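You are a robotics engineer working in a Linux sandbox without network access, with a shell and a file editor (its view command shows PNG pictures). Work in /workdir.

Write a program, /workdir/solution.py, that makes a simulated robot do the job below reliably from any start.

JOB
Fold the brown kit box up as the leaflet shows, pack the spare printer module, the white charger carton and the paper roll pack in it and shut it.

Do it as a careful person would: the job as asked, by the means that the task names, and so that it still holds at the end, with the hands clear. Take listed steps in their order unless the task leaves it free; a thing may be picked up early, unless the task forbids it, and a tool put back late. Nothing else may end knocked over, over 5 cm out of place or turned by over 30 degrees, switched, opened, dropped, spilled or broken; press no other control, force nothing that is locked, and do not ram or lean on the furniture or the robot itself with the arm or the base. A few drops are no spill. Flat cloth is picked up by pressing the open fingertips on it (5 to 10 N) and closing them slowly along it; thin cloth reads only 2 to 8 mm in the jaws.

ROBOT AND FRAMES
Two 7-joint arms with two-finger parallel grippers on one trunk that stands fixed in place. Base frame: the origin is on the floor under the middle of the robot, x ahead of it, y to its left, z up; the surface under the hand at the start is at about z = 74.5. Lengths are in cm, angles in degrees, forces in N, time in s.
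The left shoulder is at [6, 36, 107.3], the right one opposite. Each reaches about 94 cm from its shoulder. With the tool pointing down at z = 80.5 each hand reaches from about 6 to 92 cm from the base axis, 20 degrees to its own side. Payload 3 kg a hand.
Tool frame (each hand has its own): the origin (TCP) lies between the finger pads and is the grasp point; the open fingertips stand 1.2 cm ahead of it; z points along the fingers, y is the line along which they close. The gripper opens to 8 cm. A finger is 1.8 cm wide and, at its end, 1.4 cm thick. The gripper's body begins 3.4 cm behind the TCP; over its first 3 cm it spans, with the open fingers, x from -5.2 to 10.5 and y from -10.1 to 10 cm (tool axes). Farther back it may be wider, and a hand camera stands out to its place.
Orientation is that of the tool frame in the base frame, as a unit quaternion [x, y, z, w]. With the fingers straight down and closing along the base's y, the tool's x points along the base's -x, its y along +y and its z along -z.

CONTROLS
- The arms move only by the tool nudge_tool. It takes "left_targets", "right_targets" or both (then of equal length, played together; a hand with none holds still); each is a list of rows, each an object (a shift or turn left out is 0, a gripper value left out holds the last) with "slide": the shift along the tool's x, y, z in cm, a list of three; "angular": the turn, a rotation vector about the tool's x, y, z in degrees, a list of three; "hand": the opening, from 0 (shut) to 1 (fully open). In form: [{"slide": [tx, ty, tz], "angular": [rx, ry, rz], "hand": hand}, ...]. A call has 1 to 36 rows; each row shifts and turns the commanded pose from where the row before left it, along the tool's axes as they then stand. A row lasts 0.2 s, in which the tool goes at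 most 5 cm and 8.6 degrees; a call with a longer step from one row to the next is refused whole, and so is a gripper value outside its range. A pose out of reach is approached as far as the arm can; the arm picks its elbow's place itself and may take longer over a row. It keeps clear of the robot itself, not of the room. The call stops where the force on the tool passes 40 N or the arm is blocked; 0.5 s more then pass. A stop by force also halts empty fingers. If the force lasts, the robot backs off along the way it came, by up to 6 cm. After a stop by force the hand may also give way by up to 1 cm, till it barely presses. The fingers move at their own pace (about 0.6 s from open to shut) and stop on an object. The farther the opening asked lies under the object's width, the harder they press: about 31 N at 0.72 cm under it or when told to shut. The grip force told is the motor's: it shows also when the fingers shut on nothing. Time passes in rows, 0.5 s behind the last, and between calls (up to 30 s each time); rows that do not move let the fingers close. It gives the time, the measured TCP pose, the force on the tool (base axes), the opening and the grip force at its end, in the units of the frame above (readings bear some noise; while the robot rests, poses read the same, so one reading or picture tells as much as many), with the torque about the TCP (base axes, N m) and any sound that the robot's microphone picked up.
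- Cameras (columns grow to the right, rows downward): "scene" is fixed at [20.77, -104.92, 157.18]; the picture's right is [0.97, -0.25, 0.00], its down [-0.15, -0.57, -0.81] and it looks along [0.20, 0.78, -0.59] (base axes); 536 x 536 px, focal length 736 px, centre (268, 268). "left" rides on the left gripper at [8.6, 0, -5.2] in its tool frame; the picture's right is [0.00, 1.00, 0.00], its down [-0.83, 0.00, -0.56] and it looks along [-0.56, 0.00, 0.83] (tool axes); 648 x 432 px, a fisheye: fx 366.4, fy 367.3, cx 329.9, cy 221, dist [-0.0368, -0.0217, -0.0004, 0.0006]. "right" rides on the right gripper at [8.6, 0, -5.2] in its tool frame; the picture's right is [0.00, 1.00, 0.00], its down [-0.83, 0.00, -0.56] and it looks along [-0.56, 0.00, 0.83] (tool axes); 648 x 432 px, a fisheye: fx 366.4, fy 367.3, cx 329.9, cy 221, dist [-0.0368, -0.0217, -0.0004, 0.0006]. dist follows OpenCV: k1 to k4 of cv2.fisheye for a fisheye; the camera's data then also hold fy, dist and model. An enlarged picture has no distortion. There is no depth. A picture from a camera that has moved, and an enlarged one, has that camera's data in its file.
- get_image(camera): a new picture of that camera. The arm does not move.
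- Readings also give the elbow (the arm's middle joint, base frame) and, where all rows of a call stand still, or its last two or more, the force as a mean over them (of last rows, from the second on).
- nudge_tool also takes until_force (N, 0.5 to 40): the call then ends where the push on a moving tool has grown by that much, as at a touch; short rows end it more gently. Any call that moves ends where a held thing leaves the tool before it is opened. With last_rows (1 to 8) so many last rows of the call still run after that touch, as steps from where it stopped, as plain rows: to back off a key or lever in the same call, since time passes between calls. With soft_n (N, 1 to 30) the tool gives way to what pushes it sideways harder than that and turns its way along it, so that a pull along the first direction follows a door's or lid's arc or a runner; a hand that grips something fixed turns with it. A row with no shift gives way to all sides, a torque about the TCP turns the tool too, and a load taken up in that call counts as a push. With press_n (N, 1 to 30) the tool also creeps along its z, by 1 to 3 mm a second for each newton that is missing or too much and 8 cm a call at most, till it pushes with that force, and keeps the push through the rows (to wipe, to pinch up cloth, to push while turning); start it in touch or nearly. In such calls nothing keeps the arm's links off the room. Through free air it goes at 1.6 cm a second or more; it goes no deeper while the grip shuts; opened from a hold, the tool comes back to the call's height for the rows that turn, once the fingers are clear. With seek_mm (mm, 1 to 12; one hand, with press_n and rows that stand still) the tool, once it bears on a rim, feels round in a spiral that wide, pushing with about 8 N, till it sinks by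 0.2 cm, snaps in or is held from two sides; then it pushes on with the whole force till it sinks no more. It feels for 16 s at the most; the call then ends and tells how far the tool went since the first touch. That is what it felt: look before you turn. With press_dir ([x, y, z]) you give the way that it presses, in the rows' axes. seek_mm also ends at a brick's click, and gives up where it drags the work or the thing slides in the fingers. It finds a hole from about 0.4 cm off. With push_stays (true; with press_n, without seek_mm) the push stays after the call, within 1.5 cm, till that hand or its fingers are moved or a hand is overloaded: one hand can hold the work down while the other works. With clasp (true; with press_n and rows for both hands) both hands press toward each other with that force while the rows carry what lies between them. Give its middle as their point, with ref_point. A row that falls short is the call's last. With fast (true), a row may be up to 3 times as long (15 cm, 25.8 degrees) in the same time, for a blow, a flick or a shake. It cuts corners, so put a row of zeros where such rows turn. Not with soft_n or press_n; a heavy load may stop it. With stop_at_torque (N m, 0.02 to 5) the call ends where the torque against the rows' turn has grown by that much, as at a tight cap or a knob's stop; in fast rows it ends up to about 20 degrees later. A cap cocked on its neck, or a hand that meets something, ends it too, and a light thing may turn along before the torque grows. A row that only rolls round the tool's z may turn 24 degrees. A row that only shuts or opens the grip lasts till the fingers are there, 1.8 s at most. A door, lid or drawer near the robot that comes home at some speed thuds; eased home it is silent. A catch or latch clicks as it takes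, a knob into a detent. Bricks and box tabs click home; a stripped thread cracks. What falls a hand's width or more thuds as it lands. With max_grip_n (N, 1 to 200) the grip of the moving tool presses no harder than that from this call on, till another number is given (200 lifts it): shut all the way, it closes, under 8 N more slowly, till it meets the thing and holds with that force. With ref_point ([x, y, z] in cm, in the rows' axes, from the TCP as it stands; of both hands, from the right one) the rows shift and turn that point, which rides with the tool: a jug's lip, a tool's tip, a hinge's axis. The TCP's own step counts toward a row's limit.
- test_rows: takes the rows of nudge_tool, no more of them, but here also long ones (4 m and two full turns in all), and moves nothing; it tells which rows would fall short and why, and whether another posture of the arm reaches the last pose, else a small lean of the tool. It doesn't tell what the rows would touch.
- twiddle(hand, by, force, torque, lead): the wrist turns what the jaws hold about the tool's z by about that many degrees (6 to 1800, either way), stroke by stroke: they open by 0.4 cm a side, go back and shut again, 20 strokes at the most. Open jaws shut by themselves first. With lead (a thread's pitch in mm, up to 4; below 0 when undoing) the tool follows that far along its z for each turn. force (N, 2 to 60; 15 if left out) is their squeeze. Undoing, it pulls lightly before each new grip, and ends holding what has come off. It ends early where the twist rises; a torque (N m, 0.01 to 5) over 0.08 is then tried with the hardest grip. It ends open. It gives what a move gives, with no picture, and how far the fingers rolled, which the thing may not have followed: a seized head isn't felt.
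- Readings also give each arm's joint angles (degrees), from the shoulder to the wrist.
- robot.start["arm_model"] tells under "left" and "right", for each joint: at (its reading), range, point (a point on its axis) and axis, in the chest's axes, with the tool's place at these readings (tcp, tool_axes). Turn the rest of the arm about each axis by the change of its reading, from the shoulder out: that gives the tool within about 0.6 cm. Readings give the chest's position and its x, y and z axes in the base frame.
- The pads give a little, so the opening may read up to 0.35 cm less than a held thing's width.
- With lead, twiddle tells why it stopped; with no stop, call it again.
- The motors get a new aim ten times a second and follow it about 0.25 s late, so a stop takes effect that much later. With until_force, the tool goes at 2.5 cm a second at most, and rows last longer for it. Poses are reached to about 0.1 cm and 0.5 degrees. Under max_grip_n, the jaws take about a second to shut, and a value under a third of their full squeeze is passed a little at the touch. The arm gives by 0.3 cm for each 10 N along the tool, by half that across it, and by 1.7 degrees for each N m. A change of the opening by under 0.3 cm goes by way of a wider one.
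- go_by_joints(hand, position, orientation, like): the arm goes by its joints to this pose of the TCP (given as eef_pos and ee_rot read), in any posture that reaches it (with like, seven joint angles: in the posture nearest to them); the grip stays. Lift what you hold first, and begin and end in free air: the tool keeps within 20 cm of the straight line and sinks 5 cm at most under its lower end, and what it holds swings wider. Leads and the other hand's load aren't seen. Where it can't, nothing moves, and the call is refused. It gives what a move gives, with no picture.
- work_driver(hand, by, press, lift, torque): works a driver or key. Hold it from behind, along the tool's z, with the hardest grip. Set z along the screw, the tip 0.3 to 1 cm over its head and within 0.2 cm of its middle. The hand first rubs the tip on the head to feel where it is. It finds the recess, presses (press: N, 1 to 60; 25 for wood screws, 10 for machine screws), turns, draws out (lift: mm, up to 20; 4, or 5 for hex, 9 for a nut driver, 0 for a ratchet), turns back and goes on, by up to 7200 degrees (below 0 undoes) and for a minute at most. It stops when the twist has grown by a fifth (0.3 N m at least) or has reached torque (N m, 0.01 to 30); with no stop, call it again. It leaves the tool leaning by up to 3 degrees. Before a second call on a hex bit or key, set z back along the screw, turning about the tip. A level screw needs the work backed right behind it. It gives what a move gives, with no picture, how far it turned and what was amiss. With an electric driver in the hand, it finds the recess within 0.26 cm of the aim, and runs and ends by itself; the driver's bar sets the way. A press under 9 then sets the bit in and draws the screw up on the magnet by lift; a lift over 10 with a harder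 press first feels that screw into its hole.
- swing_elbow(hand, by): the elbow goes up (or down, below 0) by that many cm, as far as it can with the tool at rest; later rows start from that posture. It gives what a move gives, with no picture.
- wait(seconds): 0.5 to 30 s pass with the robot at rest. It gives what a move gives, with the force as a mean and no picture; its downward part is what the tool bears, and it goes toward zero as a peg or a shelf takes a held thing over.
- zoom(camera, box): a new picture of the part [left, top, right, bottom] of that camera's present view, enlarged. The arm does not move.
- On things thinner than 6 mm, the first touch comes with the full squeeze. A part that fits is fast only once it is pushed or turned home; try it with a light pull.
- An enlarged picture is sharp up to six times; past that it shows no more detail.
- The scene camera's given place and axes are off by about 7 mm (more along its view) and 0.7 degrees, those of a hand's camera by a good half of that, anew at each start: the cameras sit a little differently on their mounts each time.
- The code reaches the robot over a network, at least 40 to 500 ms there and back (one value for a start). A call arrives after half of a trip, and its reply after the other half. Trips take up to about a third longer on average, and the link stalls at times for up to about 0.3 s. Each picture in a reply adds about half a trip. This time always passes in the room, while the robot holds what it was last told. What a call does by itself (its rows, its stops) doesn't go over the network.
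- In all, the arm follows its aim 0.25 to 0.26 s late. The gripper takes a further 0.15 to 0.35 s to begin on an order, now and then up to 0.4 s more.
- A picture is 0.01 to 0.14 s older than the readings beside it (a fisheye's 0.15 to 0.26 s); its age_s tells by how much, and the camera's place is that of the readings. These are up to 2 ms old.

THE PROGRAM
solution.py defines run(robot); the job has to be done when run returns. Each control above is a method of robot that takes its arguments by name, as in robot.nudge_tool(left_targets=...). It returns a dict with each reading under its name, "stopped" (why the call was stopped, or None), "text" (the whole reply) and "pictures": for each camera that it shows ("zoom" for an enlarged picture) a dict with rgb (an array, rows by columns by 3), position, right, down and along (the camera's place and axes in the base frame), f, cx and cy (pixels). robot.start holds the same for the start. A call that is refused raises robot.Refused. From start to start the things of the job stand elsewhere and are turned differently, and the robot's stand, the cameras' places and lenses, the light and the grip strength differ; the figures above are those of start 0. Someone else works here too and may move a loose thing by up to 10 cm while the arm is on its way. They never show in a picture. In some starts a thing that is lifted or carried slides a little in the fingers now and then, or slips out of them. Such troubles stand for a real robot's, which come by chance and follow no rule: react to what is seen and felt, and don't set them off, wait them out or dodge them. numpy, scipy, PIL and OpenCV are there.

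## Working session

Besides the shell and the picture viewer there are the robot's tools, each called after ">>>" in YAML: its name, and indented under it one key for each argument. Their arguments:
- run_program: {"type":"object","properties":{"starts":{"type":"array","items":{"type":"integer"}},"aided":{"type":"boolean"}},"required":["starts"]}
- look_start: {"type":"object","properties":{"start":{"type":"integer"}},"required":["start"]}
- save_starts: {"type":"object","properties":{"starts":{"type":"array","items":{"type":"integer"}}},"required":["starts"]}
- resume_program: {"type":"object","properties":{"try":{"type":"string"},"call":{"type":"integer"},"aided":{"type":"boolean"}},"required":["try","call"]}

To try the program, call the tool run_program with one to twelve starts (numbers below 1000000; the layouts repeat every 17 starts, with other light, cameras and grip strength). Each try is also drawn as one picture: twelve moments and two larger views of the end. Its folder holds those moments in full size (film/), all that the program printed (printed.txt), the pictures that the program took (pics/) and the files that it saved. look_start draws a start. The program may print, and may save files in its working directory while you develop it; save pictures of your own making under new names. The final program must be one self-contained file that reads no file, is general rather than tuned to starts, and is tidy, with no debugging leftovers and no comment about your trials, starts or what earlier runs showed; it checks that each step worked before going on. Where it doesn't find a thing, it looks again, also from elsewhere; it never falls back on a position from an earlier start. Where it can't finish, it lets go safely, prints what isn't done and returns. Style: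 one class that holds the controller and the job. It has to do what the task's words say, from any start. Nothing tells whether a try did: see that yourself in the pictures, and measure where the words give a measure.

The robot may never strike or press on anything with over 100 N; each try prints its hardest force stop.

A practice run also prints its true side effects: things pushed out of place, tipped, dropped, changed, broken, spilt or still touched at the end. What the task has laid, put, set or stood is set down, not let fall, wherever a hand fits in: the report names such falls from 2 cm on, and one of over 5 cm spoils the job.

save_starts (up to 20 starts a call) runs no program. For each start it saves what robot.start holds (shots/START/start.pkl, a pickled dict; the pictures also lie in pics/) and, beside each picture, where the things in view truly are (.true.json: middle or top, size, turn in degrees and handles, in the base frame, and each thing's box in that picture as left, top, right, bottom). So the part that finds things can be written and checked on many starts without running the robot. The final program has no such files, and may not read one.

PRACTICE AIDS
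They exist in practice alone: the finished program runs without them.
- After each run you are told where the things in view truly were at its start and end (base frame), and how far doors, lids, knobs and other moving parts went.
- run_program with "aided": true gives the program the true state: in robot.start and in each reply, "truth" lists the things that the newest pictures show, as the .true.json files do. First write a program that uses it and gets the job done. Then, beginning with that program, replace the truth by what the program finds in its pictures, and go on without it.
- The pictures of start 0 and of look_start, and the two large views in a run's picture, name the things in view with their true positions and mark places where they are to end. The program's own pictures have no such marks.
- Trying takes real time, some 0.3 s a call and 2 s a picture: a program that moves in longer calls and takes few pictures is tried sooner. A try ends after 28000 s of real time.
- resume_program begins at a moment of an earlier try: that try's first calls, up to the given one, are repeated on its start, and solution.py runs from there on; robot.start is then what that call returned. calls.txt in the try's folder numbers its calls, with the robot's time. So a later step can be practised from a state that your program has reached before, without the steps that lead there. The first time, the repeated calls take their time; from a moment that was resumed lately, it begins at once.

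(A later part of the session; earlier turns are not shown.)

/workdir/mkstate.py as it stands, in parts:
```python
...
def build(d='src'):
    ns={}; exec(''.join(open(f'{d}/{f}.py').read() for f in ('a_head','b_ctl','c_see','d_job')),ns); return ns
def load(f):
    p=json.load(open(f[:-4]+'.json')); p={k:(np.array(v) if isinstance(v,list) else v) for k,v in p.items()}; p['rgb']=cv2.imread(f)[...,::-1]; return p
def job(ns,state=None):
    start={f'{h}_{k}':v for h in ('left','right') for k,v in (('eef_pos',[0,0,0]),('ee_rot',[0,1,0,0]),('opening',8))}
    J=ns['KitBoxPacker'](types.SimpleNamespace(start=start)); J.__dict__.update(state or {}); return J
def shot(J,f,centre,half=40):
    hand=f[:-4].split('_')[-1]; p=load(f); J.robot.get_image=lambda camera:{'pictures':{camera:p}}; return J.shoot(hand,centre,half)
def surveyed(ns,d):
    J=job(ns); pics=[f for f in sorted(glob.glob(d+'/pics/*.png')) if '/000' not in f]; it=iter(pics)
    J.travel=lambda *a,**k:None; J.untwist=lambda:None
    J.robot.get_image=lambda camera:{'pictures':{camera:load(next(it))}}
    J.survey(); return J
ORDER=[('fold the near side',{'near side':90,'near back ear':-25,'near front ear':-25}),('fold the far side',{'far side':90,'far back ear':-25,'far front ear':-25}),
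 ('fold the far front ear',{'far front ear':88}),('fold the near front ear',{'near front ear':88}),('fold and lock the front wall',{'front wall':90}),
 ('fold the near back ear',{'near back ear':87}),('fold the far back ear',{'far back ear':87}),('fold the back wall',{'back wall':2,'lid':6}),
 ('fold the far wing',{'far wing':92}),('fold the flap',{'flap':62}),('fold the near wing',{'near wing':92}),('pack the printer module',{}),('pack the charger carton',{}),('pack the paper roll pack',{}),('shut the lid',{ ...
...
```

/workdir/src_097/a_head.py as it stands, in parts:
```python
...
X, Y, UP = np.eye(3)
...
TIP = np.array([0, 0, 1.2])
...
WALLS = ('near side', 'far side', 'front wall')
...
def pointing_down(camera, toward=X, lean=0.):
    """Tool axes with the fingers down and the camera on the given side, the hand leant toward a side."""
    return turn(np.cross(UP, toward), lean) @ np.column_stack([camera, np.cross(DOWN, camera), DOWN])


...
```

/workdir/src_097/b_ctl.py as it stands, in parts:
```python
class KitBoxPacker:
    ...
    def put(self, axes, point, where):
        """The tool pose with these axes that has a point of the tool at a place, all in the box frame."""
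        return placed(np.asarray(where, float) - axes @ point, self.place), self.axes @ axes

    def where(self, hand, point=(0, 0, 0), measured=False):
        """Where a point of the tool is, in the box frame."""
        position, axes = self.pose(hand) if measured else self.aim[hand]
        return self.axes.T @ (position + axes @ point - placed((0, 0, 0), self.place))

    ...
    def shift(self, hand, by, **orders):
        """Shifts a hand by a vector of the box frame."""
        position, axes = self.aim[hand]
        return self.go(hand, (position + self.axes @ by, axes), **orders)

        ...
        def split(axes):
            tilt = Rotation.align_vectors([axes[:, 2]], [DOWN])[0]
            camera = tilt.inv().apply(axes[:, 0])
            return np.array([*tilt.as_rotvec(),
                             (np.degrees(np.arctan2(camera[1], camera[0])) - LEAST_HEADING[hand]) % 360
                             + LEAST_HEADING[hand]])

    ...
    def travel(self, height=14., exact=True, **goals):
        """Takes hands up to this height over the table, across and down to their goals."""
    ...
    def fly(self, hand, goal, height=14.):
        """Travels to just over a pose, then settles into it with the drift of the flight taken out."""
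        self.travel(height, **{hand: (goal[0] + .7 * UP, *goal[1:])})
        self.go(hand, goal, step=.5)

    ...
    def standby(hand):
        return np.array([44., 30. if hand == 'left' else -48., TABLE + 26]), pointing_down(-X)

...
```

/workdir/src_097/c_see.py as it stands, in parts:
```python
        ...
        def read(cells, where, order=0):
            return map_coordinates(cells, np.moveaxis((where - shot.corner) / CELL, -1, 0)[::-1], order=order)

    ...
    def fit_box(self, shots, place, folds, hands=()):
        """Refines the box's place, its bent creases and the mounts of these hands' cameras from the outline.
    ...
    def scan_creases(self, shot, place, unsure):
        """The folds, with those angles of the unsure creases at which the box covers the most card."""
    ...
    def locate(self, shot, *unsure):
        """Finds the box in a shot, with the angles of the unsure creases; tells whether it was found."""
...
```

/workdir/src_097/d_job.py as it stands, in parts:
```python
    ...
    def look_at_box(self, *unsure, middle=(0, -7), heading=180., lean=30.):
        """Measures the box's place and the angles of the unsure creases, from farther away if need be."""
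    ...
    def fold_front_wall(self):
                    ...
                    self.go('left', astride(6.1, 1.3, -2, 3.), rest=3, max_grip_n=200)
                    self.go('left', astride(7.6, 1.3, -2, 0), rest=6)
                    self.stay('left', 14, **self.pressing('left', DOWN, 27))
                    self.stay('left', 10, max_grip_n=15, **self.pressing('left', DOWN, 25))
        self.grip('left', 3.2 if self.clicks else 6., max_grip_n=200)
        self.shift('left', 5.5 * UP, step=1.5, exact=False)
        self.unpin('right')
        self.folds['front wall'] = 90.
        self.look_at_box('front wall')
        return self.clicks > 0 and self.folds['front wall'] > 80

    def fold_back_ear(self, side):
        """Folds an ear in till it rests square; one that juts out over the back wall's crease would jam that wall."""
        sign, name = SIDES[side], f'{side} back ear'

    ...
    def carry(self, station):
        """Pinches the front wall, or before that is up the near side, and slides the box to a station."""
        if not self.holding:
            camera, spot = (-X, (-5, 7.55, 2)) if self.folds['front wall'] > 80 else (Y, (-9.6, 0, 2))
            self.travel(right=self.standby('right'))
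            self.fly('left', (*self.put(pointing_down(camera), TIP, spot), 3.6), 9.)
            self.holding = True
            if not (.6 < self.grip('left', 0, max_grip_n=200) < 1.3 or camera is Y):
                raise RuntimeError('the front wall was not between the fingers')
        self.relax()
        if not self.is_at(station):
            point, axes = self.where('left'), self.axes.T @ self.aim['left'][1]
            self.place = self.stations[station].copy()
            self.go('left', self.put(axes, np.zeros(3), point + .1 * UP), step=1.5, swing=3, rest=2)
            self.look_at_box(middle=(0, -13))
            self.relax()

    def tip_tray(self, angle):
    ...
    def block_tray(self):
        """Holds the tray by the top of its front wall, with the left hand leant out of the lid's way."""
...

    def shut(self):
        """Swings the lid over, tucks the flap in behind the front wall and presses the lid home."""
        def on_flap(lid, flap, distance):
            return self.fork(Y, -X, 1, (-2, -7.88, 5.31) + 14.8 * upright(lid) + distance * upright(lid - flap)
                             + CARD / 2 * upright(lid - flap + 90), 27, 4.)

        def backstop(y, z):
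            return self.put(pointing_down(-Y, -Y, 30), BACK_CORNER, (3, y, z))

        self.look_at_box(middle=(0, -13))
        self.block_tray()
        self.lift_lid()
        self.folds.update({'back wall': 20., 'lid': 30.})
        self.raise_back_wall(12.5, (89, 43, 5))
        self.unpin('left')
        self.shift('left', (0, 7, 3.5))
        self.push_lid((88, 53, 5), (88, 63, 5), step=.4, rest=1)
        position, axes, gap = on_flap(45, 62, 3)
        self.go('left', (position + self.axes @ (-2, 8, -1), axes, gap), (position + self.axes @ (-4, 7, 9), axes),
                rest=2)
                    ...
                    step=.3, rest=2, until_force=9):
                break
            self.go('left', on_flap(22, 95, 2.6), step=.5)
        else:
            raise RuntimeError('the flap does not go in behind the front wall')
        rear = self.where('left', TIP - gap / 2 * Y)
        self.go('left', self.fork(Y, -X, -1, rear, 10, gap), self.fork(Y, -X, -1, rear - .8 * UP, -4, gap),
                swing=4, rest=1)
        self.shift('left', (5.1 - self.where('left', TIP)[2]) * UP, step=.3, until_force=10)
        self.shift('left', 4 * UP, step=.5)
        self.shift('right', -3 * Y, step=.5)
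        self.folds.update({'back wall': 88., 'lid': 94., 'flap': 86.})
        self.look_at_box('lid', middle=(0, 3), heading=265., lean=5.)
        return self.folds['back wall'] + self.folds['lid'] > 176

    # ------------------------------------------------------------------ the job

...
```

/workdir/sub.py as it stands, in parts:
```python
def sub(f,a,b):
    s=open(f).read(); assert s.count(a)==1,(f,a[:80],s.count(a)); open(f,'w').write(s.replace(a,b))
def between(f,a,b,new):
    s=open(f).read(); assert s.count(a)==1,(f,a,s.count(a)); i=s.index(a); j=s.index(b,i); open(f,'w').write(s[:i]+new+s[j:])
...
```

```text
truly, at the start (base frame, cm): brown kit box middle [44.1, -21.1, 74.6], turned 180.0 degrees; spare printer module middle [61.7, 18.9, 76.1], turned -98.0 degrees; brown kit box inside top [44.1, -21.3, 74.8], turned 180.0 degrees; white charger carton middle [56.8, 3.0, 75.9], turned 105.0 degrees; paper roll pack middle [48.2, 13.7, 76.0], turned 115.0 degrees; brown kit box left back ear middle [56.3, -31.5, 74.6], turned to 0.0 degrees (shut 90.0, open 0.0); brown kit box back wall middle [44.1, -31.6, 74.6], turned to -0.0 degrees (shut 90.0, open 0.0); brown kit box left lid wing middle [55.3, -41.8, 74.6], turned to 0.0 degrees (shut 90.0, open 0.0); brown kit box left side middle [56.4, -21.1, 74.6], turned to 0.0 degrees (shut 90.0, open 0.0); brown kit box lid middle [44.1, -41.5, 74.6], turned to 0.0 degrees (shut 90.0, open 0.0); brown kit box right back ear middle [31.9, -31.5, 74.6], turned to 0.0 degrees (shut 90.0, open 0.0); brown kit box lid flap middle [44.1, -51.0, 74.6], turned to 0.0 degrees (shut 90.0, open 0.0); brown kit box right lid wing middle [33.0, -41.8, 74.6], turned to 0.0 degrees (shut 90.0, open 0.0); brown kit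 box left front ear middle [56.3, -10.6, 74.6], turned to -0.0 degrees (shut 90.0, open 0.0); brown kit box front wall middle [44.1, -10.6, 74.6], turned to -0.0 degrees (shut 90.0, open 0.0); brown kit box right side middle [31.9, -21.1, 74.6], turned to 0.0 degrees (shut 90.0, open 0.0)
truly, at the end (base frame, cm): brown kit box middle [50.1, -1.6, 74.6], turned 177.0 degrees; spare printer module middle [45.6, 0.0, 76.4], turned 177.0 degrees; brown kit box wall top middle [50.5, 6.0, 79.8], turned to 83.0 degrees (shut 90.0, open 0.0); brown kit box front wall middle [50.5, 6.3, 77.2], turned to 89.5 degrees (shut 90.0, open 0.0); brown kit box inner wall middle [50.5, 5.6, 77.3], turned to 96.1 degrees (shut 90.0, open 0.0); brown kit box lid flap middle [50.5, 5.1, 77.1], turned to 85.4 degrees (shut 90.0, open 0.0); brown kit box right side middle [40.5, -1.1, 77.2], turned to 90.8 degrees (shut 90.0, open 0.0); brown kit box lid middle [50.1, -2.3, 79.5], turned to 94.4 degrees (shut 90.0, open 0.0); brown kit box right lid wing middle [40.9, -1.6, 77.5], turned to 91.7 degrees (shut 90.0, open 0.0); long card divider middle [49.8, -80.5, 77.0], turned 0.0 degrees; brown kit box left side middle [59.7, -2.2, 77.2], turned to 90.5 degrees (shut 90.0, open 0.0); short card divider middle [49.8, -85.0, 77.0], turned 0.0 degrees
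truly, parts that move: brown kit box left back ear turns from 90 (shut) to 0 (open) degrees: 0 at the start, -51.7 to 156.8 on the way, 89.5 at the end; brown kit box back wall turns from 90 (shut) to 0 (open) degrees: -0 at the start, -6.1 to 90.6 on the way, 87.6 at the end; brown kit box left lid wing turns from 90 (shut) to 0 (open) degrees: 0 at the start, 0 to 161.7 on the way, 90.4 at the end; brown kit box left side turns from 90 (shut) to 0 (open) degrees: 0 at the start, 0 to 152.9 on the way, 90.5 at the end; brown kit box lid turns from 90 (shut) to 0 (open) degrees: 0 at the start, -0.6 to 94.4 on the way, 94.4 at the end; brown kit box right back ear turns from 90 (shut) to 0 (open) degrees: 0 at the start, -53.6 to 160.9 on the way, 89.5 at the end; brown kit box lid flap turns from 90 (shut) to 0 (open) degrees: 0 at the start, 0 to 113.1 on the way, 85.4 at the end; brown kit box right lid wing turns from 90 (shut) to 0 (open) degrees: 0 at the start, 0 to 163.8 on the way, 91.7 at the end
clear the work area: the paper roll pack is no longer where it was seen
The box is folded, packed and shut.

start 214: the program ran to its end; ended at 834 s after 364 calls; force stops 0; side effects: none; picture: runs/097_start214/film.png
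truly, at the start (base frame, cm): brown kit box middle [38.9, -19.4, 74.6], turned 170.0 degrees; spare printer module middle [40.9, 14.5, 76.1], turned -178.0 degrees; brown kit box inside top [38.9, -19.5, 74.8], turned 170.0 degrees; white charger carton middle [68.3, 12.7, 75.9], turned -122.0 degrees; paper roll pack middle [34.3, 4.5, 76.0], turned 163.0 degrees; leaflet middle [77.8, -23.0, 87.8], turned -99.0 degrees; brown kit box left back ear middle [49.0, -31.8, 74.6], turned to 0.0 degrees (shut 90.0, open 0.0); brown kit box left side middle [50.9, -21.6, 74.6], turned to 0.0 degrees (shut 90.0, open 0.0); brown kit box left lid wing middle [46.2, -41.8, 74.6], turned to 0.0 degrees (shut 90.0, open 0.0); brown kit box back wall middle [37.0, -29.7, 74.6], turned to -0.0 degrees (shut 90.0, open 0.0); brown kit box left front ear middle [52.8, -11.2, 74.6], turned to -0.0 degrees (shut 90.0, open 0.0); brown kit box lid middle [35.2, -39.5, 74.6], turned to -0.0 degrees (shut 90.0, open 0.0); brown kit box front wall middle [40.8, -9.1, 74.6], turned to -0.0 degrees (shut 90.0, open 0.0); marker pen middle [81.8, 17.0, 75.4], turned 160.0 degrees; brown kit box lid flap middle [33.5, -48.8, 74.6], turned to 0.0 degrees (shut 90.0, open 0.0); brown kit box wall top middle [41.3, -6.2, 74.6], turned to -0.0 degrees (shut 90.0, open 0.0)
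truly, at the end (base frame, cm): brown kit box middle [50.1, -1.4, 74.6], turned 177.0 degrees; spare printer module middle [45.5, 0.0, 76.4], turned 175.0 degrees; brown kit box wall top middle [50.6, 6.2, 79.8], turned to 83.1 degrees (shut 90.0, open 0.0); brown kit box front wall middle [50.6, 6.5, 77.2], turned to 89.5 degrees (shut 90.0, open 0.0); brown kit box inner wall middle [50.6, 5.8, 77.3], turned to 96.2 degrees (shut 90.0, open 0.0); brown kit box lid flap middle [50.5, 5.4, 77.1], turned to 86.1 degrees (shut 90.0, open 0.0); long card divider middle [44.8, -75.5, 77.0], turned 0.0 degrees; brown kit box right side middle [40.5, -0.8, 77.2], turned to 90.5 degrees (shut 90.0, open 0.0); brown kit box lid middle [50.1, -2.1, 79.5], turned to 93.7 degrees (shut 90.0, open 0.0); brown kit box right lid wing middle [41.0, -1.3, 77.5], turned to 92.8 degrees (shut 90.0, open 0.0); short card divider middle [44.8, -80.0, 77.0], turned 0.0 degrees; divider holder middle [44.8, -80.0, 75.4], turned -90.0 degrees; brown kit box left side middle [59.8, -2.0, 77.2], turned to 89.5 degrees (shut 90.0, open 0.0); short card divider middle [44.8, -84.5, 77.0], turned 0.0 degrees
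truly, parts that move: brown kit box left back ear turns from 90 (shut) to 0 (open) degrees: 0 at the start, -33 to 156.8 on the way, 89.5 at the end; brown kit box left side turns from 90 (shut) to 0 (open) degrees: 0 at the start, 0 to 148.9 on the way, 89.5 at the end; brown kit box left lid wing turns from 90 (shut) to 0 (open) degrees: 0 at the start, 0 to 163.6 on the way, 92.3 at the end; brown kit box back wall turns from 90 (shut) to 0 (open) degrees: -0 at the start, -6.6 to 90.5 on the way, 88.3 at the end; brown kit box left front ear turns from 90 (shut) to 0 (open) degrees: -0 at the start, -36.9 to 154.3 on the way, 89.6 at the end; brown kit box lid turns from 90 (shut) to 0 (open) degrees: -0 at the start, -0.6 to 93.7 on the way, 93.7 at the end; brown kit box front wall turns from 90 (shut) to 0 (open) degrees: -0 at the start, -0.1 to 90.5 on the way, 89.5 at the end; brown kit box lid flap turns from 90 (shut) to 0 (open) degrees: 0 at the start, 0 to 116.8 on the way, 86.1 at the end
The box is folded, packed and shut.

start 215: the program ran to its end; ended at 1165 s after 514 calls; force stops 1, the hardest at 40 N; side effects: none; picture: runs/097_start215/film.png
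truly, at the start (base frame, cm): brown kit box middle [55.3, -18.0, 74.6], turned 152.0 degrees; spare printer module middle [79.8, 5.6, 76.1], turned -58.0 degrees; brown kit box inside top [55.2, -18.1, 74.8], turned 152.0 degrees; white charger carton middle [51.5, 10.4, 75.9], turned 99.0 degrees; paper roll pack middle [48.8, 21.8, 76.0], turned 40.0 degrees; brown kit box back wall middle [50.4, -27.2, 74.6], turned to -0.0 degrees (shut 90.0, open 0.0); brown kit box right back ear middle [39.6, -21.5, 74.6], turned to 0.0 degrees (shut 90.0, open 0.0); brown kit box right side middle [44.5, -12.3, 74.6], turned to 0.0 degrees (shut 90.0, open 0.0); brown kit box lid middle [45.8, -36.1, 74.6], turned to -0.0 degrees (shut 90.0, open 0.0); brown kit box left back ear middle [61.3, -32.9, 74.6], turned to 0.0 degrees (shut 90.0, open 0.0); brown kit box left side middle [66.1, -23.6, 74.6], turned to 0.0 degrees (shut 90.0, open 0.0); brown kit box right lid wing middle [35.8, -31.2, 74.6], turned to 0.0 degrees (shut 90.0, open 0.0); brown kit box front wall middle [60.1, -8.7, 74.6], turned to -0.0 degrees (shut 90.0, open 0.0); brown kit box left lid wing middle [55.5, -41.5, 74.6], turned to 0.0 degrees (shut 90.0, open 0.0); brown kit box right front ear middle [49.4, -3.0, 74.6], turned to -0.0 degrees (shut 90.0, open 0.0); brown kit box wall top middle [61.5, -6.1, 74.6], turned to -0.0 degrees (shut 90.0, open 0.0)
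truly, at the end (base frame, cm): brown kit box middle [50.6, -0.8, 74.6], turned -180.0 degrees; brown kit box wall top middle [50.6, 6.8, 79.8], turned to 89.8 degrees (shut 90.0, open 0.0); brown kit box front wall middle [50.6, 7.1, 77.2], turned to 89.5 degrees (shut 90.0, open 0.0); brown kit box inner wall middle [50.6, 6.4, 77.2], turned to 90.1 degrees (shut 90.0, open 0.0); brown kit box lid flap middle [50.6, 6.0, 77.0], turned to 84.3 degrees (shut 90.0, open 0.0); long card divider middle [54.8, -75.5, 77.0], turned 0.0 degrees; brown kit box lid middle [50.6, -1.5, 79.4], turned to 94.7 degrees (shut 90.0, open 0.0); brown kit box right side middle [41.0, -0.9, 77.2], turned to 89.7 degrees (shut 90.0, open 0.0); brown kit box right lid wing middle [41.5, -1.3, 77.5], turned to 93.1 degrees (shut 90.0, open 0.0); short card divider middle [54.8, -80.0, 77.0], turned 0.0 degrees; brown kit box left side middle [60.3, -0.8, 77.2], turned to 89.7 degrees (shut 90.0, open 0.0); divider holder middle [54.8, -80.0, 75.4], turned -90.0 degrees; short card divider middle [54.8, -84.5, 77.0], turned 0.0 degrees
truly, parts that move: brown kit box back wall turns from 90 (shut) to 0 (open) degrees: -0 at the start, -6.8 to 90.5 on the way, 87.7 at the end; brown kit box right back ear turns from 90 (shut) to 0 (open) degrees: 0 at the start, -47.7 to 156.9 on the way, 89.5 at the end; brown kit box right side turns from 90 (shut) to 0 (open) degrees: 0 at the start, -0.6 to 151.6 on the way, 89.7 at the end; brown kit box lid turns from 90 (shut) to 0 (open) degrees: -0 at the start, -0.6 to 94.7 on the way, 94.7 at the end; brown kit box left back ear turns from 90 (shut) to 0 (open) degrees: 0 at the start, -41.6 to 155.9 on the way, 89.5 at the end; brown kit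 box left side turns from 90 (shut) to 0 (open) degrees: 0 at the start, 0 to 150.7 on the way, 89.7 at the end; brown kit box right lid wing turns from 90 (shut) to 0 (open) degrees: 0 at the start, 0 to 165.6 on the way, 93.1 at the end; brown kit box front wall turns from 90 (shut) to 0 (open) degrees: -0 at the start, -0 to 90.5 on the way, 89.5 at the end
clear the work area: stopped in row 2 (left hand): the held thing left the tool; the commanded pose is now the measured one
clear the work area: stopped in row 8 (left hand): the held thing left the tool; the commanded pose is now the measured one
shut the lid: did not take
shut the lid: stopped in row 4 (right hand): the force on the tool passed its limit at 40 N (the readings are from after the stop); the commanded pose is now the measured one
shut the lid: did not take
The box is folded, packed and shut.
```

View /workdir/runs/097_start215/film.png

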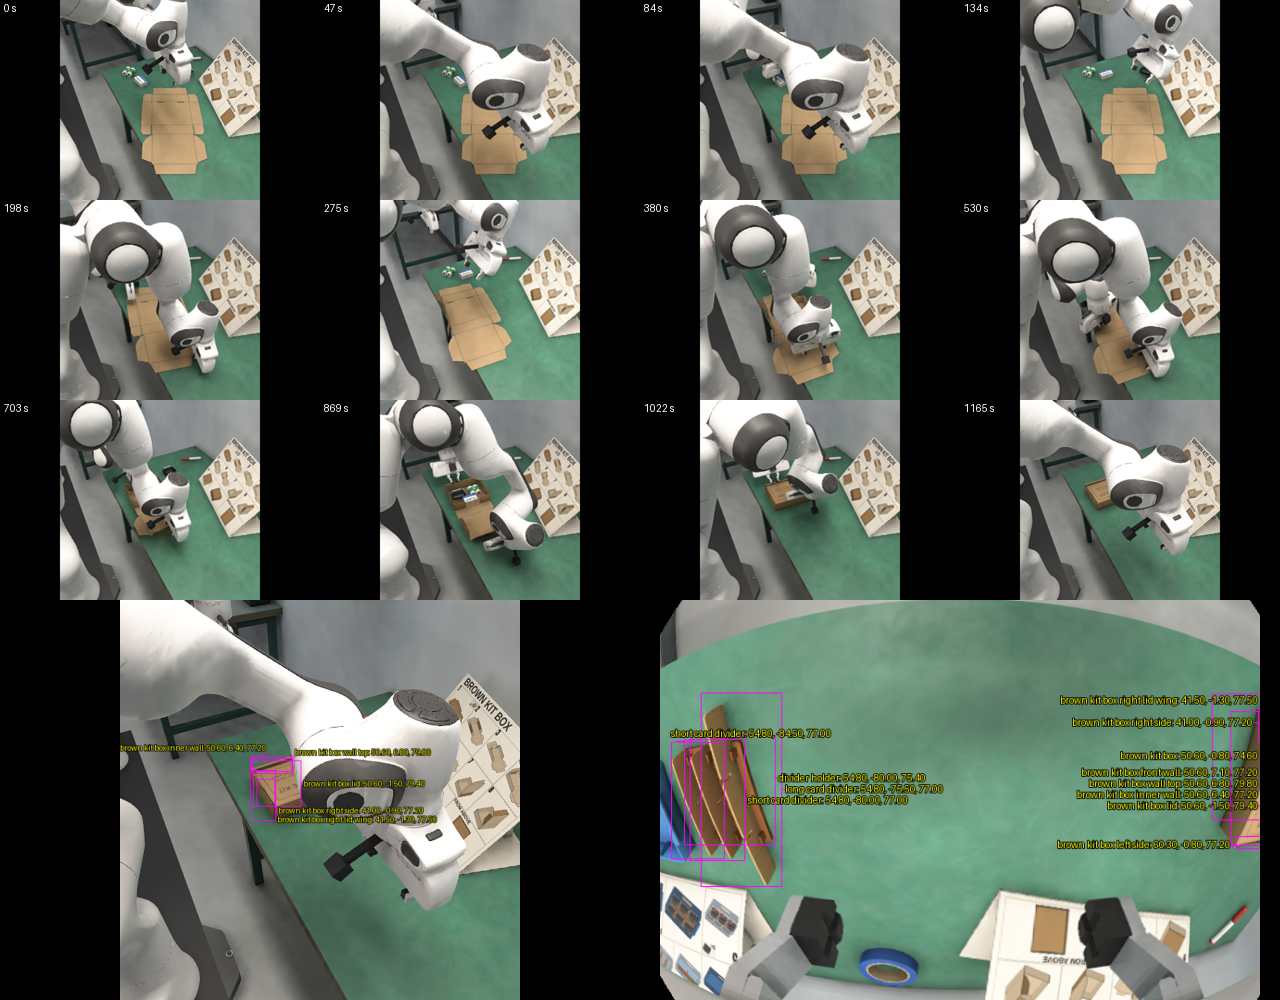

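```bash
cd /workdir; for s in 211 215; do ls runs/097_start$s/pics/*.png | tail -22 | xargs -n1 basename | tr '\n' ' '; echo; done; tail -75 runs/097_start211/calls.txt | cut -c1-150
```

```text
254_right.png 275_right.png 295_right.png 301_right.png 314_right.png 330_right.png 335_right.png 337_left.png 341_left.png 352_left.png 354_left.png 357_left.png 369_left.png 371_left.png 374_left.png 386_left.png 388_right.png 409_left.png 425_right.png 428_right.png 448_left.png 463_right.png 
383_right.png 388_right.png 390_left.png 393_left.png 405_left.png 407_left.png 410_left.png 421_left.png 423_left.png 427_left.png 438_left.png 440_right.png 460_left.png 477_right.png 481_right.png 498_right.png 500_right.png 520_left.png 534_right.png 536_right.png 556_left.png 571_right.png 
336 731.3 s get_image
337 735.3 s nudge_tool
338 735.3 s get_image
339 739.2 s nudge_tool
340 743.8 s nudge_tool
341 744.7 s nudge_tool
342 745.7 s nudge_tool
343 747.0 s nudge_tool
344 748.9 s nudge_tool
345 753.5 s nudge_tool
346 754.4 s nudge_tool
347 756.2 s nudge_tool
348 760.9 s nudge_tool
349 764.5 s nudge_tool
350 772.2 s nudge_tool
351 778.9 s nudge_tool
352 780.9 s nudge_tool
353 785.0 s nudge_tool
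354 786.4 s nudge_tool
355 787.4 s nudge_tool
356 788.9 s nudge_tool
357 792.9 s nudge_tool
358 792.9 s get_image
359 794.2 s nudge_tool
360 795.6 s nudge_tool
361 798.0 s nudge_tool
362 799.1 s nudge_tool
363 801.9 s nudge_tool
364 803.2 s nudge_tool
365 807.8 s nudge_tool
366 810.4 s nudge_tool
367 812.5 s nudge_tool
368 814.7 s nudge_tool
369 816.4 s nudge_tool
370 819.6 s nudge_tool
371 821.2 s go_by_joints
372 822.9 s go_by_joints
373 822.9 s get_image
374 826.9 s nudge_tool
375 828.5 s go_by_joints
376 828.5 s get_image
377 832.4 s nudge_tool
378 837.0 s nudge_tool
379 837.9 s nudge_tool
380 838.9 s nudge_tool
381 840.1 s nudge_tool
382 842.1 s nudge_tool
383 847.3 s nudge_tool
384 848.2 s nudge_tool
385 851.3 s nudge_tool
386 855.1 s nudge_tool
387 858.6 s nudge_tool
388 866.5 s nudge_tool
389 874.3 s nudge_tool
390 877.2 s nudge_tool
391 878.6 s nudge_tool
392 879.5 s nudge_tool
393 881.1 s nudge_tool
394 885.0 s nudge_tool
395 885.1 s get_image
396 887.0 s nudge_tool
397 888.4 s nudge_tool
398 890.7 s nudge_tool
399 891.9 s nudge_tool
400 894.6 s nudge_tool
401 896.2 s nudge_tool
402 900.8 s nudge_tool
403 903.3 s nudge_tool
404 905.5 s nudge_tool
405 907.6 s nudge_tool
406 909.6 s nudge_tool
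407 912.8 s nudge_tool
408 914.7 s go_by_joints
409 914.7 s get_image
410 918.6 s nudge_tool
```

```bash
cd /workdir && python3 - <<'E'
import cv2,numpy as np
def g(s,n):
    im=cv2.imread(f'runs/097_start{s}/pics/{n}.png'); im=cv2.resize(im,(432,288),interpolation=cv2.INTER_AREA); cv2.putText(im,f'{s} {n}',(5,20),0,.6,(0,255,255),2); return im
rows=[[g(211,n) for n in ('409_left','425_right','428_right')],[g(211,'448_left'),g(211,'463_right'),g(215,'460_left')],[g(215,n) for n in ('477_right','481_right','498_right')],[g(215,n) for n in ('534_right','536_right','571_right')]]
cv2.imwrite('pics/v.png',cv2.vconcat([cv2.hconcat(r) for r in rows]))
E
```

```text
(no output)
```

View /workdir/pics/v.png

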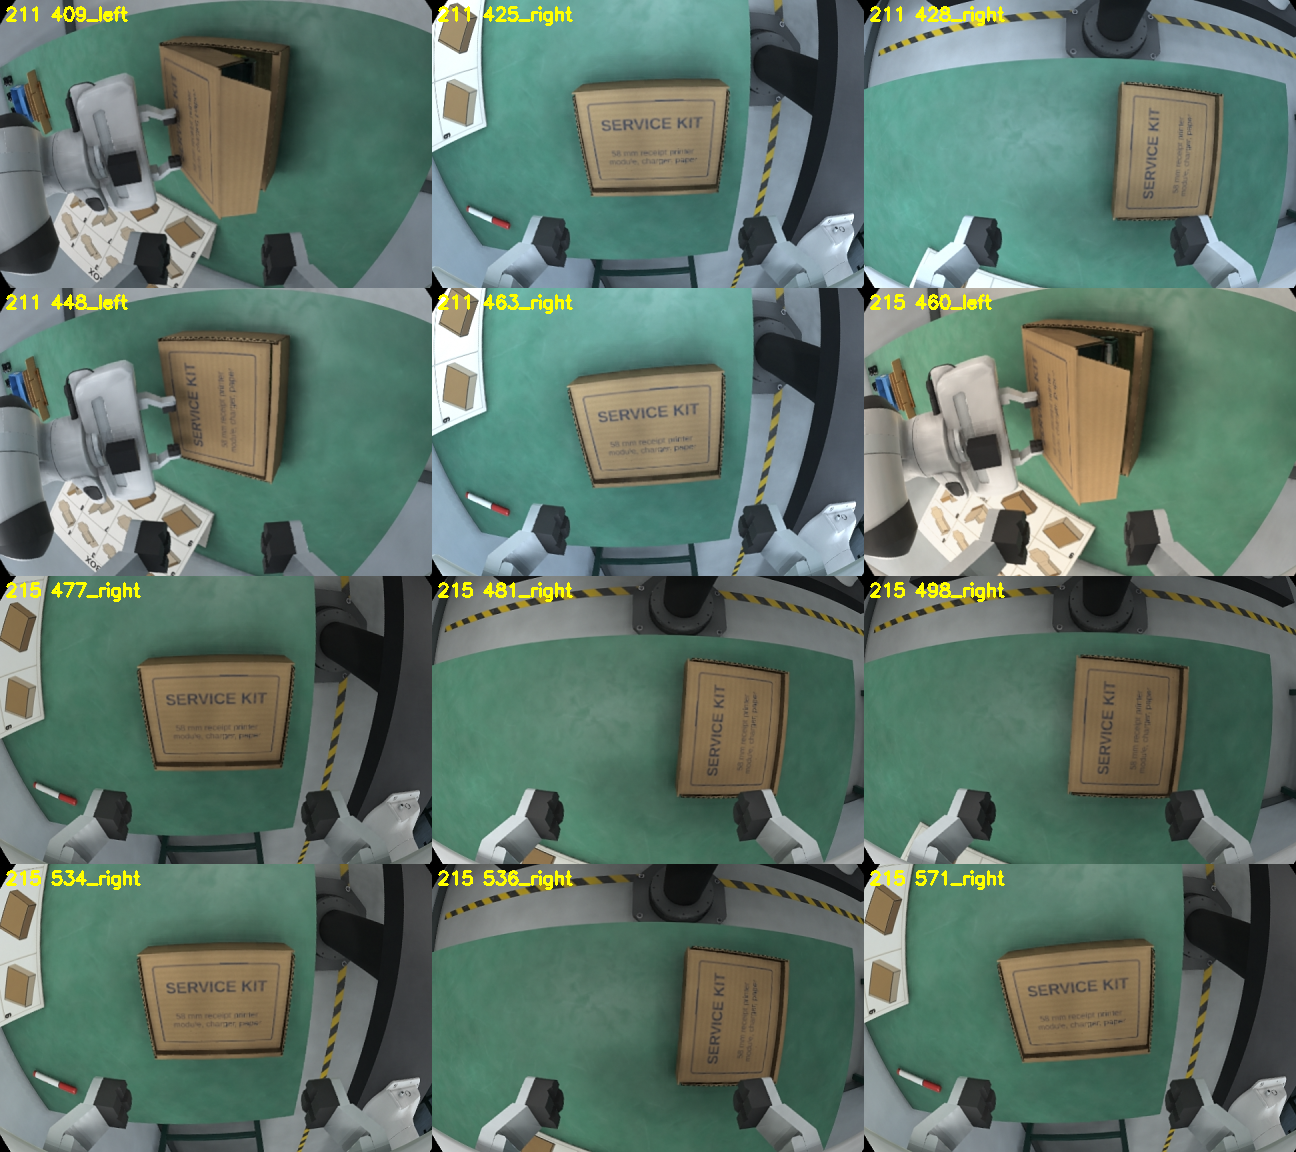

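```bash
cd /workdir && cat > t_end.py <<'E'
import sys,re,os; sys.path.insert(0,'/workdir')
from mkstate import *
ns=build(); cache='/tmp/surv.pkl'; C=pickle.load(open(cache,'rb')) if os.path.exists(cache) else {}
def state(d):
    if d not in C:
        J=surveyed(ns,d); C[d]={k:getattr(J,k) for k in ('mounts','place','leaflet','edge','stations')}; pickle.dump(C,open(cache,'wb'))
    return pickle.loads(pickle.dumps(C[d]))
def ends(runs):
    for d in sorted(sum((glob.glob(f'runs/{r}_start*') for r in runs.split(',')),[])):
        for f in sorted(glob.glob(d+'/pics/*right.png'))[-12:]:
            p=json.load(open(f[:-4]+'.json'))
            if int(os.path.basename(f)[:3])>330 and abs(p['right'][0])>.9 and p['along'][1]>.3 and p['position'][2]<110:
                J=job(ns,state(d)); J.place=J.stations['lid'].copy()
                for s,fo in ORDER: J.folds.update({k:float(v) for k,v in fo.items()})
                J.folds.update({'back wall': 88., 'lid': 94., 'flap': 86.}); yield d,f,J
if __name__=='__main__':
    for d,f,J in ends(sys.argv[1]):
        s=shot(J,f,J.place); sc=J.scan_creases(s,J.place,('lid',))['lid']; ok=J.locate(s,'lid')
        print(f[5:],ok,J.place,f"scan {sc:.0f} bw {J.folds['back wall']:.1f} lid {J.folds['lid']:.1f} sum {J.folds['back wall']+J.folds['lid']:.1f} share {J.fit_box([s],J.place,J.folds)[3]:.2f} edge {J.edge}")
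E
time python3 t_end.py 091,095,097
```

```text
091_start102/pics/423_right.png True [50.07 -1.64 -3.4 ] scan 85 bw 88.6 lid 93.0 sum 181.6 share 1.00 edge 24.75
091_start103/pics/425_right.png True [50.03 -1.49 -3.5 ] scan 85 bw 89.0 lid 93.0 sum 182.0 share 1.00 edge 30.75
091_start104/pics/440_right.png True [50.19 -1.38 -3.63] scan 85 bw 88.6 lid 93.0 sum 181.6 share 1.00 edge 24.75
091_start106/pics/379_right.png True [50.09 -1.54 -3.69] scan 85 bw 88.4 lid 93.0 sum 181.4 share 1.00 edge 24.75
091_start107/pics/402_right.png True [50.25 -0.86 -2.05] scan 81 bw 88.5 lid 93.0 sum 181.5 share 1.00 edge 29.25
091_start109/pics/431_right.png True [49.9  -1.64 -3.23] scan 85 bw 88.4 lid 93.0 sum 181.4 share 1.00 edge 35.25
091_start111/pics/422_right.png True [50.33 -1.38 -2.83] scan 85 bw 88.6 lid 93.0 sum 181.6 share 1.00 edge 30.75
091_start112/pics/423_right.png True [50.32 -1.63 -3.2 ] scan 85 bw 88.3 lid 93.0 sum 181.3 share 1.00 edge 24.75
091_start113/pics/420_right.png True [49.81 -1.49 -3.29] scan 85 bw 88.8 lid 93.0 sum 181.8 share 1.00 edge 35.25
095_start114/pics/442_right.png True [47.41 -1.56 -4.5 ] scan 85 bw 88.7 lid 93.0 sum 181.7 share 1.00 edge 24.75
095_start115/pics/416_right.png True [50.11 -1.66 -2.94] scan 85 bw 88.4 lid 93.0 sum 181.4 share 1.00 edge 24.75
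095_start116/pics/399_right.png True [49.84 -1.71 -4.54] scan 85 bw 88.6 lid 93.0 sum 181.6 share 1.00 edge 30.75
095_start118/pics/457_right.png True [50.06 -1.36 -2.91] scan 85 bw 88.3 lid 93.0 sum 181.3 share 1.00 edge 24.75
095_start122/pics/390_right.png True [49.78 -1.67 -3.73] scan 85 bw 88.4 lid 93.0 sum 181.4 share 1.00 edge 35.25
095_start125/pics/433_right.png True [50.27 -1.44 -2.84] scan 85 bw 88.3 lid 93.0 sum 181.3 share 1.00 edge 30.75
095_start127/pics/414_right.png True [49.86 -1.58 -4.21] scan 85 bw 88.9 lid 93.0 sum 181.9 share 1.00 edge 30.75
095_start139/pics/396_right.png True [49.88 -1.36 -3.51] scan 85 bw 88.6 lid 93.0 sum 181.6 share 1.00 edge 35.25
095_start142/pics/447_right.png True [49.9  -1.6  -4.31] scan 85 bw 88.4 lid 93.0 sum 181.4 share 1.00 edge 30.75
097_start204/pics/436_right.png True [50.29 -1.42 -2.46] scan 85 bw 88.5 lid 93.0 sum 181.5 share 1.00 edge 24.75
097_start205/pics/412_right.png True [50.01 -1.49 -3.2 ] scan 85 bw 88.7 lid 93.0 sum 181.7 share 1.00 edge 29.25
097_start206/pics/440_right.png True [50.01 -1.44 -3.38] scan 85 bw 88.3 lid 93.0 sum 181.3 share 1.00 edge 24.75
097_start207/pics/433_right.png True [49.93 -1.59 -3.6 ] scan 85 bw 88.6 lid 93.0 sum 181.6 share 1.00 edge 35.25
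097_start208/pics/376_right.png True [50.03 -1.39 -3.33] scan 85 bw 88.5 lid 93.0 sum 181.5 share 1.00 edge 24.75
097_start209/pics/448_right.png True [50.12 -1.18 -2.3 ] scan 85 bw 88.7 lid 93.0 sum 181.7 share 1.00 edge 30.75
097_start210/pics/437_right.png True [50.45 -0.85 -3.53] scan 81 bw 88.6 lid 93.0 sum 181.6 share 1.00 edge 29.25
097_start211/pics/425_right.png True [49.85 -0.99 -2.87] scan 81 bw 88.4 lid 93.0 sum 181.4 share 1.00 edge 35.25
097_start211/pics/463_right.png True [50.45 -0.39  0.59] scan 81 bw 88.3 lid 93.0 sum 181.3 share 1.00 edge 35.25
097_start212/pics/417_right.png True [50.17 -1.44 -3.28] scan 85 bw 88.7 lid 93.0 sum 181.7 share 1.00 edge 29.25
097_start213/pics/412_right.png True [50.11 -1.55 -2.91] scan 85 bw 88.4 lid 93.0 sum 181.4 share 1.00 edge 30.75
097_start214/pics/414_right.png True [50.14 -1.51 -3.43] scan 85 bw 89.2 lid 93.0 sum 182.2 share 1.00 edge 24.75
097_start215/pics/477_right.png True [49.92 -1.49 -3.76] scan 85 bw 88.5 lid 93.0 sum 181.5 share 1.00 edge 35.25
097_start215/pics/534_right.png True [50.05 -1.42 -3.56] scan 85 bw 88.6 lid 93.0 sum 181.6 share 1.00 edge 35.25
097_start215/pics/571_right.png True [50.62 -0.75  0.41] scan 81 bw 88.4 lid 93.0 sum 181.4 share 1.00 edge 35.25
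real	1m0.588s
user	0m57.053s
sys	0m3.598s
```

```bash
cd /workdir && grep -h "locate" runs/095_start1*/log.txt | grep "bw=8[0-9] l=9\|bw=8[0-9] l=8" | cut -c1-200; cat > /tmp/te2.py <<'E'
import sys; sys.path.insert(0,'/workdir')
from t_end import *
import copy
for d,f,J in ends('097'):
    if not any(k in f for k in ('211/pics/425','215/pics/477','204','207')): continue
    s=shot(J,f,J.place); P,F=J.place.copy(),dict(J.folds); out=[]
    for ch in ({},{'front wall':86.},{'front wall':93.},{'front wall':96.},{'near side':96.},{'near side':85.},{'far side':96.},{'near wing':98.}):
        J.place,J.folds=P.copy(),{**F,**ch}; J.locate(s,'lid'); out.append(f"{ch} {J.folds['back wall']+J.folds['lid']:.0f}")
    print(f[5:],*out)
E
python3 /tmp/te2.py
```

```text
   locate True [47.41 -1.57 -4.51] share 1.00 fw=90 bw=89 l=93 f=86 ns=91 nw=93 nbe=85 nfe=90 fs=91 fw=94 fbe=84 ffe=89
   locate True [50.11 -1.66 -2.94] share 1.00 fw=90 bw=88 l=93 f=86 ns=90 nw=93 nbe=85 nfe=90 fs=89 fw=94 fbe=84 ffe=89
   locate True [49.85 -1.7  -4.53] share 1.00 fw=89 bw=89 l=93 f=86 ns=90 nw=94 nbe=85 nfe=89 fs=90 fw=95 fbe=84 ffe=89
   locate True [50.06 -1.36 -2.92] share 1.00 fw=90 bw=88 l=93 f=86 ns=89 nw=94 nbe=85 nfe=90 fs=91 fw=94 fbe=84 ffe=89
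   locate True [49.78 -1.67 -3.74] share 1.00 fw=89 bw=88 l=93 f=86 ns=90 nw=95 nbe=85 nfe=89 fs=90 fw=94 fbe=84 ffe=89
   locate True [50.27 -1.44 -2.83] share 1.00 fw=89 bw=88 l=93 f=86 ns=90 nw=95 nbe=85 nfe=89 fs=90 fw=94 fbe=85 ffe=89
   locate True [49.85 -1.58 -4.2 ] share 1.00 fw=90 bw=89 l=93 f=86 ns=90 nw=95 nbe=85 nfe=90 fs=90 fw=93 fbe=84 ffe=89
   locate True [49.87 -1.36 -3.5 ] share 1.00 fw=89 bw=89 l=93 f=86 ns=93 nw=94 nbe=85 nfe=88 fs=90 fw=95 fbe=85 ffe=89
   locate True [49.88 -1.6  -4.31] share 1.00 fw=89 bw=88 l=93 f=86 ns=90 nw=94 nbe=85 nfe=90 fs=90 fw=94 fbe=84 ffe=89
097_start204/pics/436_right.png {} 181 {'front wall': 86.0} 181 {'front wall': 93.0} 181 {'front wall': 96.0} 175 {'near side': 96.0} 177 {'near side': 85.0} 181 {'far side': 96.0} 177 {'near wing': 98.0} 181
097_start207/pics/433_right.png {} 182 {'front wall': 86.0} 182 {'front wall': 93.0} 182 {'front wall': 96.0} 174 {'near side': 96.0} 177 {'near side': 85.0} 182 {'far side': 96.0} 177 {'near wing': 98.0} 182
097_start211/pics/425_right.png {} 181 {'front wall': 86.0} 181 {'front wall': 93.0} 181 {'front wall': 96.0} 174 {'near side': 96.0} 177 {'near side': 85.0} 181 {'far side': 96.0} 178 {'near wing': 98.0} 181
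097_start215/pics/477_right.png {} 181 {'front wall': 86.0} 181 {'front wall': 93.0} 181 {'front wall': 96.0} 174 {'near side': 96.0} 177 {'near side': 85.0} 181 {'far side': 96.0} 176 {'near wing': 98.0} 181
```

```bash
cd /workdir && python3 - <<'E'
exec(open('sub.py').read())
sub(J,'''    def shut(self):
        """Swings the lid over, tucks the flap in behind the front wall and presses the lid home."""
''','''    def tuck_flap(self):
        """Swings the lid over and tucks its flap in behind the front wall; a left finger ends over the lid's edge."""
''')
sub(J,'''        self.look_at_box(middle=(0, -13))
        self.block_tray()
''','''        self.block_tray()
''')
between(J,'''        self.shift('left', (5.1 - self.where('left', TIP)[2]) * UP, step=.3, until_force=10)
''','''    # ------------------------------------------------------------------ the job''','''
    def lid_gap(self):
        """The angle by which the lid was last seen to stand open."""
        return 180 - self.folds['back wall'] - self.folds['lid']

    def shut(self):
        """Tucks the flap in, unless the lid is only ajar, and presses the lid home."""
        self.look_at_box(middle=(0, -13))
        if self.lid_gap() > 15:
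            self.tuck_flap()
        else:
            self.travel(right=self.standby('right'))
            self.fly('left', (*self.put(pointing_down(-X), TIP, (0, 5, 10)), 0))
        self.shift('left', (5.1 - self.where('left', TIP)[2]) * UP, step=.3, until_force=10)
        self.shift('left', 4 * UP, step=.5)
        self.shift('right', -3 * Y, step=.5)
        self.folds.update({'back wall': 88., 'lid': 94., 'flap': 86.})
        self.look_at_box('lid', middle=(0, 3), heading=265., lean=5.)
        return self.lid_gap() < 4

''')
sub(J,'''        self.look_at_box('front wall')
        return self.clicks > 0 and self.folds['front wall'] > 80
''','''        self.look_at_box('front wall')
        if not self.clicks or self.folds['front wall'] < 80:
            return False
        self.folds.update(dict.fromkeys(WALLS, 90.))  # the lock holds the sides upright too
        return True
''')
E
sed -n '/def tuck_flap/,/the job$/p' src/d_job.py
cat > /tmp/st211.py <<'E'
import sys; sys.path.insert(0,'/workdir')
from t_end import *
for d,f,J in ends('097'):
    if '211/pics/425' in f:
        print(J.locate(shot(J,f,J.place),'lid')); J.folds['lid']=85.; J.clicks=2
        keys=('mounts','place','folds','things','leaflet','edge','stations','holding','load','dropped','doubted','packed','pinning','clicks')
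        pickle.dump(({k:getattr(J,k) for k in keys},'shut the lid'),open(f'{d}/state_372.pkl','wb'))
E
python3 /tmp/st211.py; ./mk.sh 097_start211 372
```

```text
    def tuck_flap(self):
        """Swings the lid over and tucks its flap in behind the front wall; a left finger ends over the lid's edge."""
        def on_flap(lid, flap, distance):
            return self.fork(Y, -X, 1, (-2, -7.88, 5.31) + 14.8 * upright(lid) + distance * upright(lid - flap)
                             + CARD / 2 * upright(lid - flap + 90), 27, 4.)

        def backstop(y, z):
            return self.put(pointing_down(-Y, -Y, 30), BACK_CORNER, (3, y, z))

        self.block_tray()
        self.lift_lid()
        self.folds.update({'back wall': 20., 'lid': 30.})
        self.raise_back_wall(12.5, (89, 43, 5))
        self.unpin('left')
        self.shift('left', (0, 7, 3.5))
        self.push_lid((88, 53, 5), (88, 63, 5), step=.4, rest=1)
        position, axes, gap = on_flap(45, 62, 3)
        self.go('left', (position + self.axes @ (-2, 8, -1), axes, gap), (position + self.axes @ (-4, 7, 9), axes),
                rest=2)
        self.folds.update({'back wall': 89., 'lid': 60.})
        if not self.locate(self.shoot('left', self.place), 'lid') or self.folds['lid'] < 30:
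            raise RuntimeError('the lid is not seen leaning over the tray')
        self.push_lid((88, 63, 5), step=.4, rest=1)
        position, axes, gap = on_flap(45, 62, 3)
        self.go('left', (position + self.axes @ (0, 2, 0), axes), rest=1)
        self.sync('left')
        self.go('left', *(on_flap(lid, 62, 3) for lid in (38, 31, 23)), step=1, rest=1)
        self.shift('right', (0, -.7, 1.2), step=.6)
        self.go('right', backstop(-9.5, 7.5), backstop(-9.5, 4.2), step=1, rest=1)
        self.sync('left', 'right')
        self.go('right', backstop(-8.02, 4.2), step=.5, rest=1)
        for bend in (111, 121):
            if not self.go('left', *(on_flap(*stage) for stage in (
                    (23, 80, 2.8), (22, 95, 2.6), (21, bend, 2.5), (17, bend, 2.5), (13, bend - 3, 2.5))),
                    step=.3, rest=2, until_force=9):
                break
            self.go('left', on_flap(22, 95, 2.6), step=.5)
        else:
            raise RuntimeError('the flap does not go in behind the front wall')
        rear = self.where('left', TIP - gap / 2 * Y)
        self.go('left', self.fork(Y, -X, -1, rear, 10, gap), self.fork(Y, -X, -1, rear - .8 * UP, -4, gap),
                swing=4, rest=1)

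    def lid_gap(self):
        """The angle by which the lid was last seen to stand open."""
        return 180 - self.folds['back wall'] - self.folds['lid']

    def shut(self):
        """Tucks the flap in, unless the lid is only ajar, and presses the lid home."""
        self.look_at_box(middle=(0, -13))
        if self.lid_gap() > 15:
            self.tuck_flap()
        else:
            self.travel(right=self.standby('right'))
            self.fly('left', (*self.put(pointing_down(-X), TIP, (0, 5, 10)), 0))
        self.shift('left', (5.1 - self.where('left', TIP)[2]) * UP, step=.3, until_force=10)
        self.shift('left', 4 * UP, step=.5)
        self.shift('right', -3 * Y, step=.5)
        self.folds.update({'back wall': 88., 'lid': 94., 'flap': 86.})
        self.look_at_box('lid', middle=(0, 3), heading=265., lean=5.)
        return self.lid_gap() < 4

    # ------------------------------------------------------------------ the job
True
```

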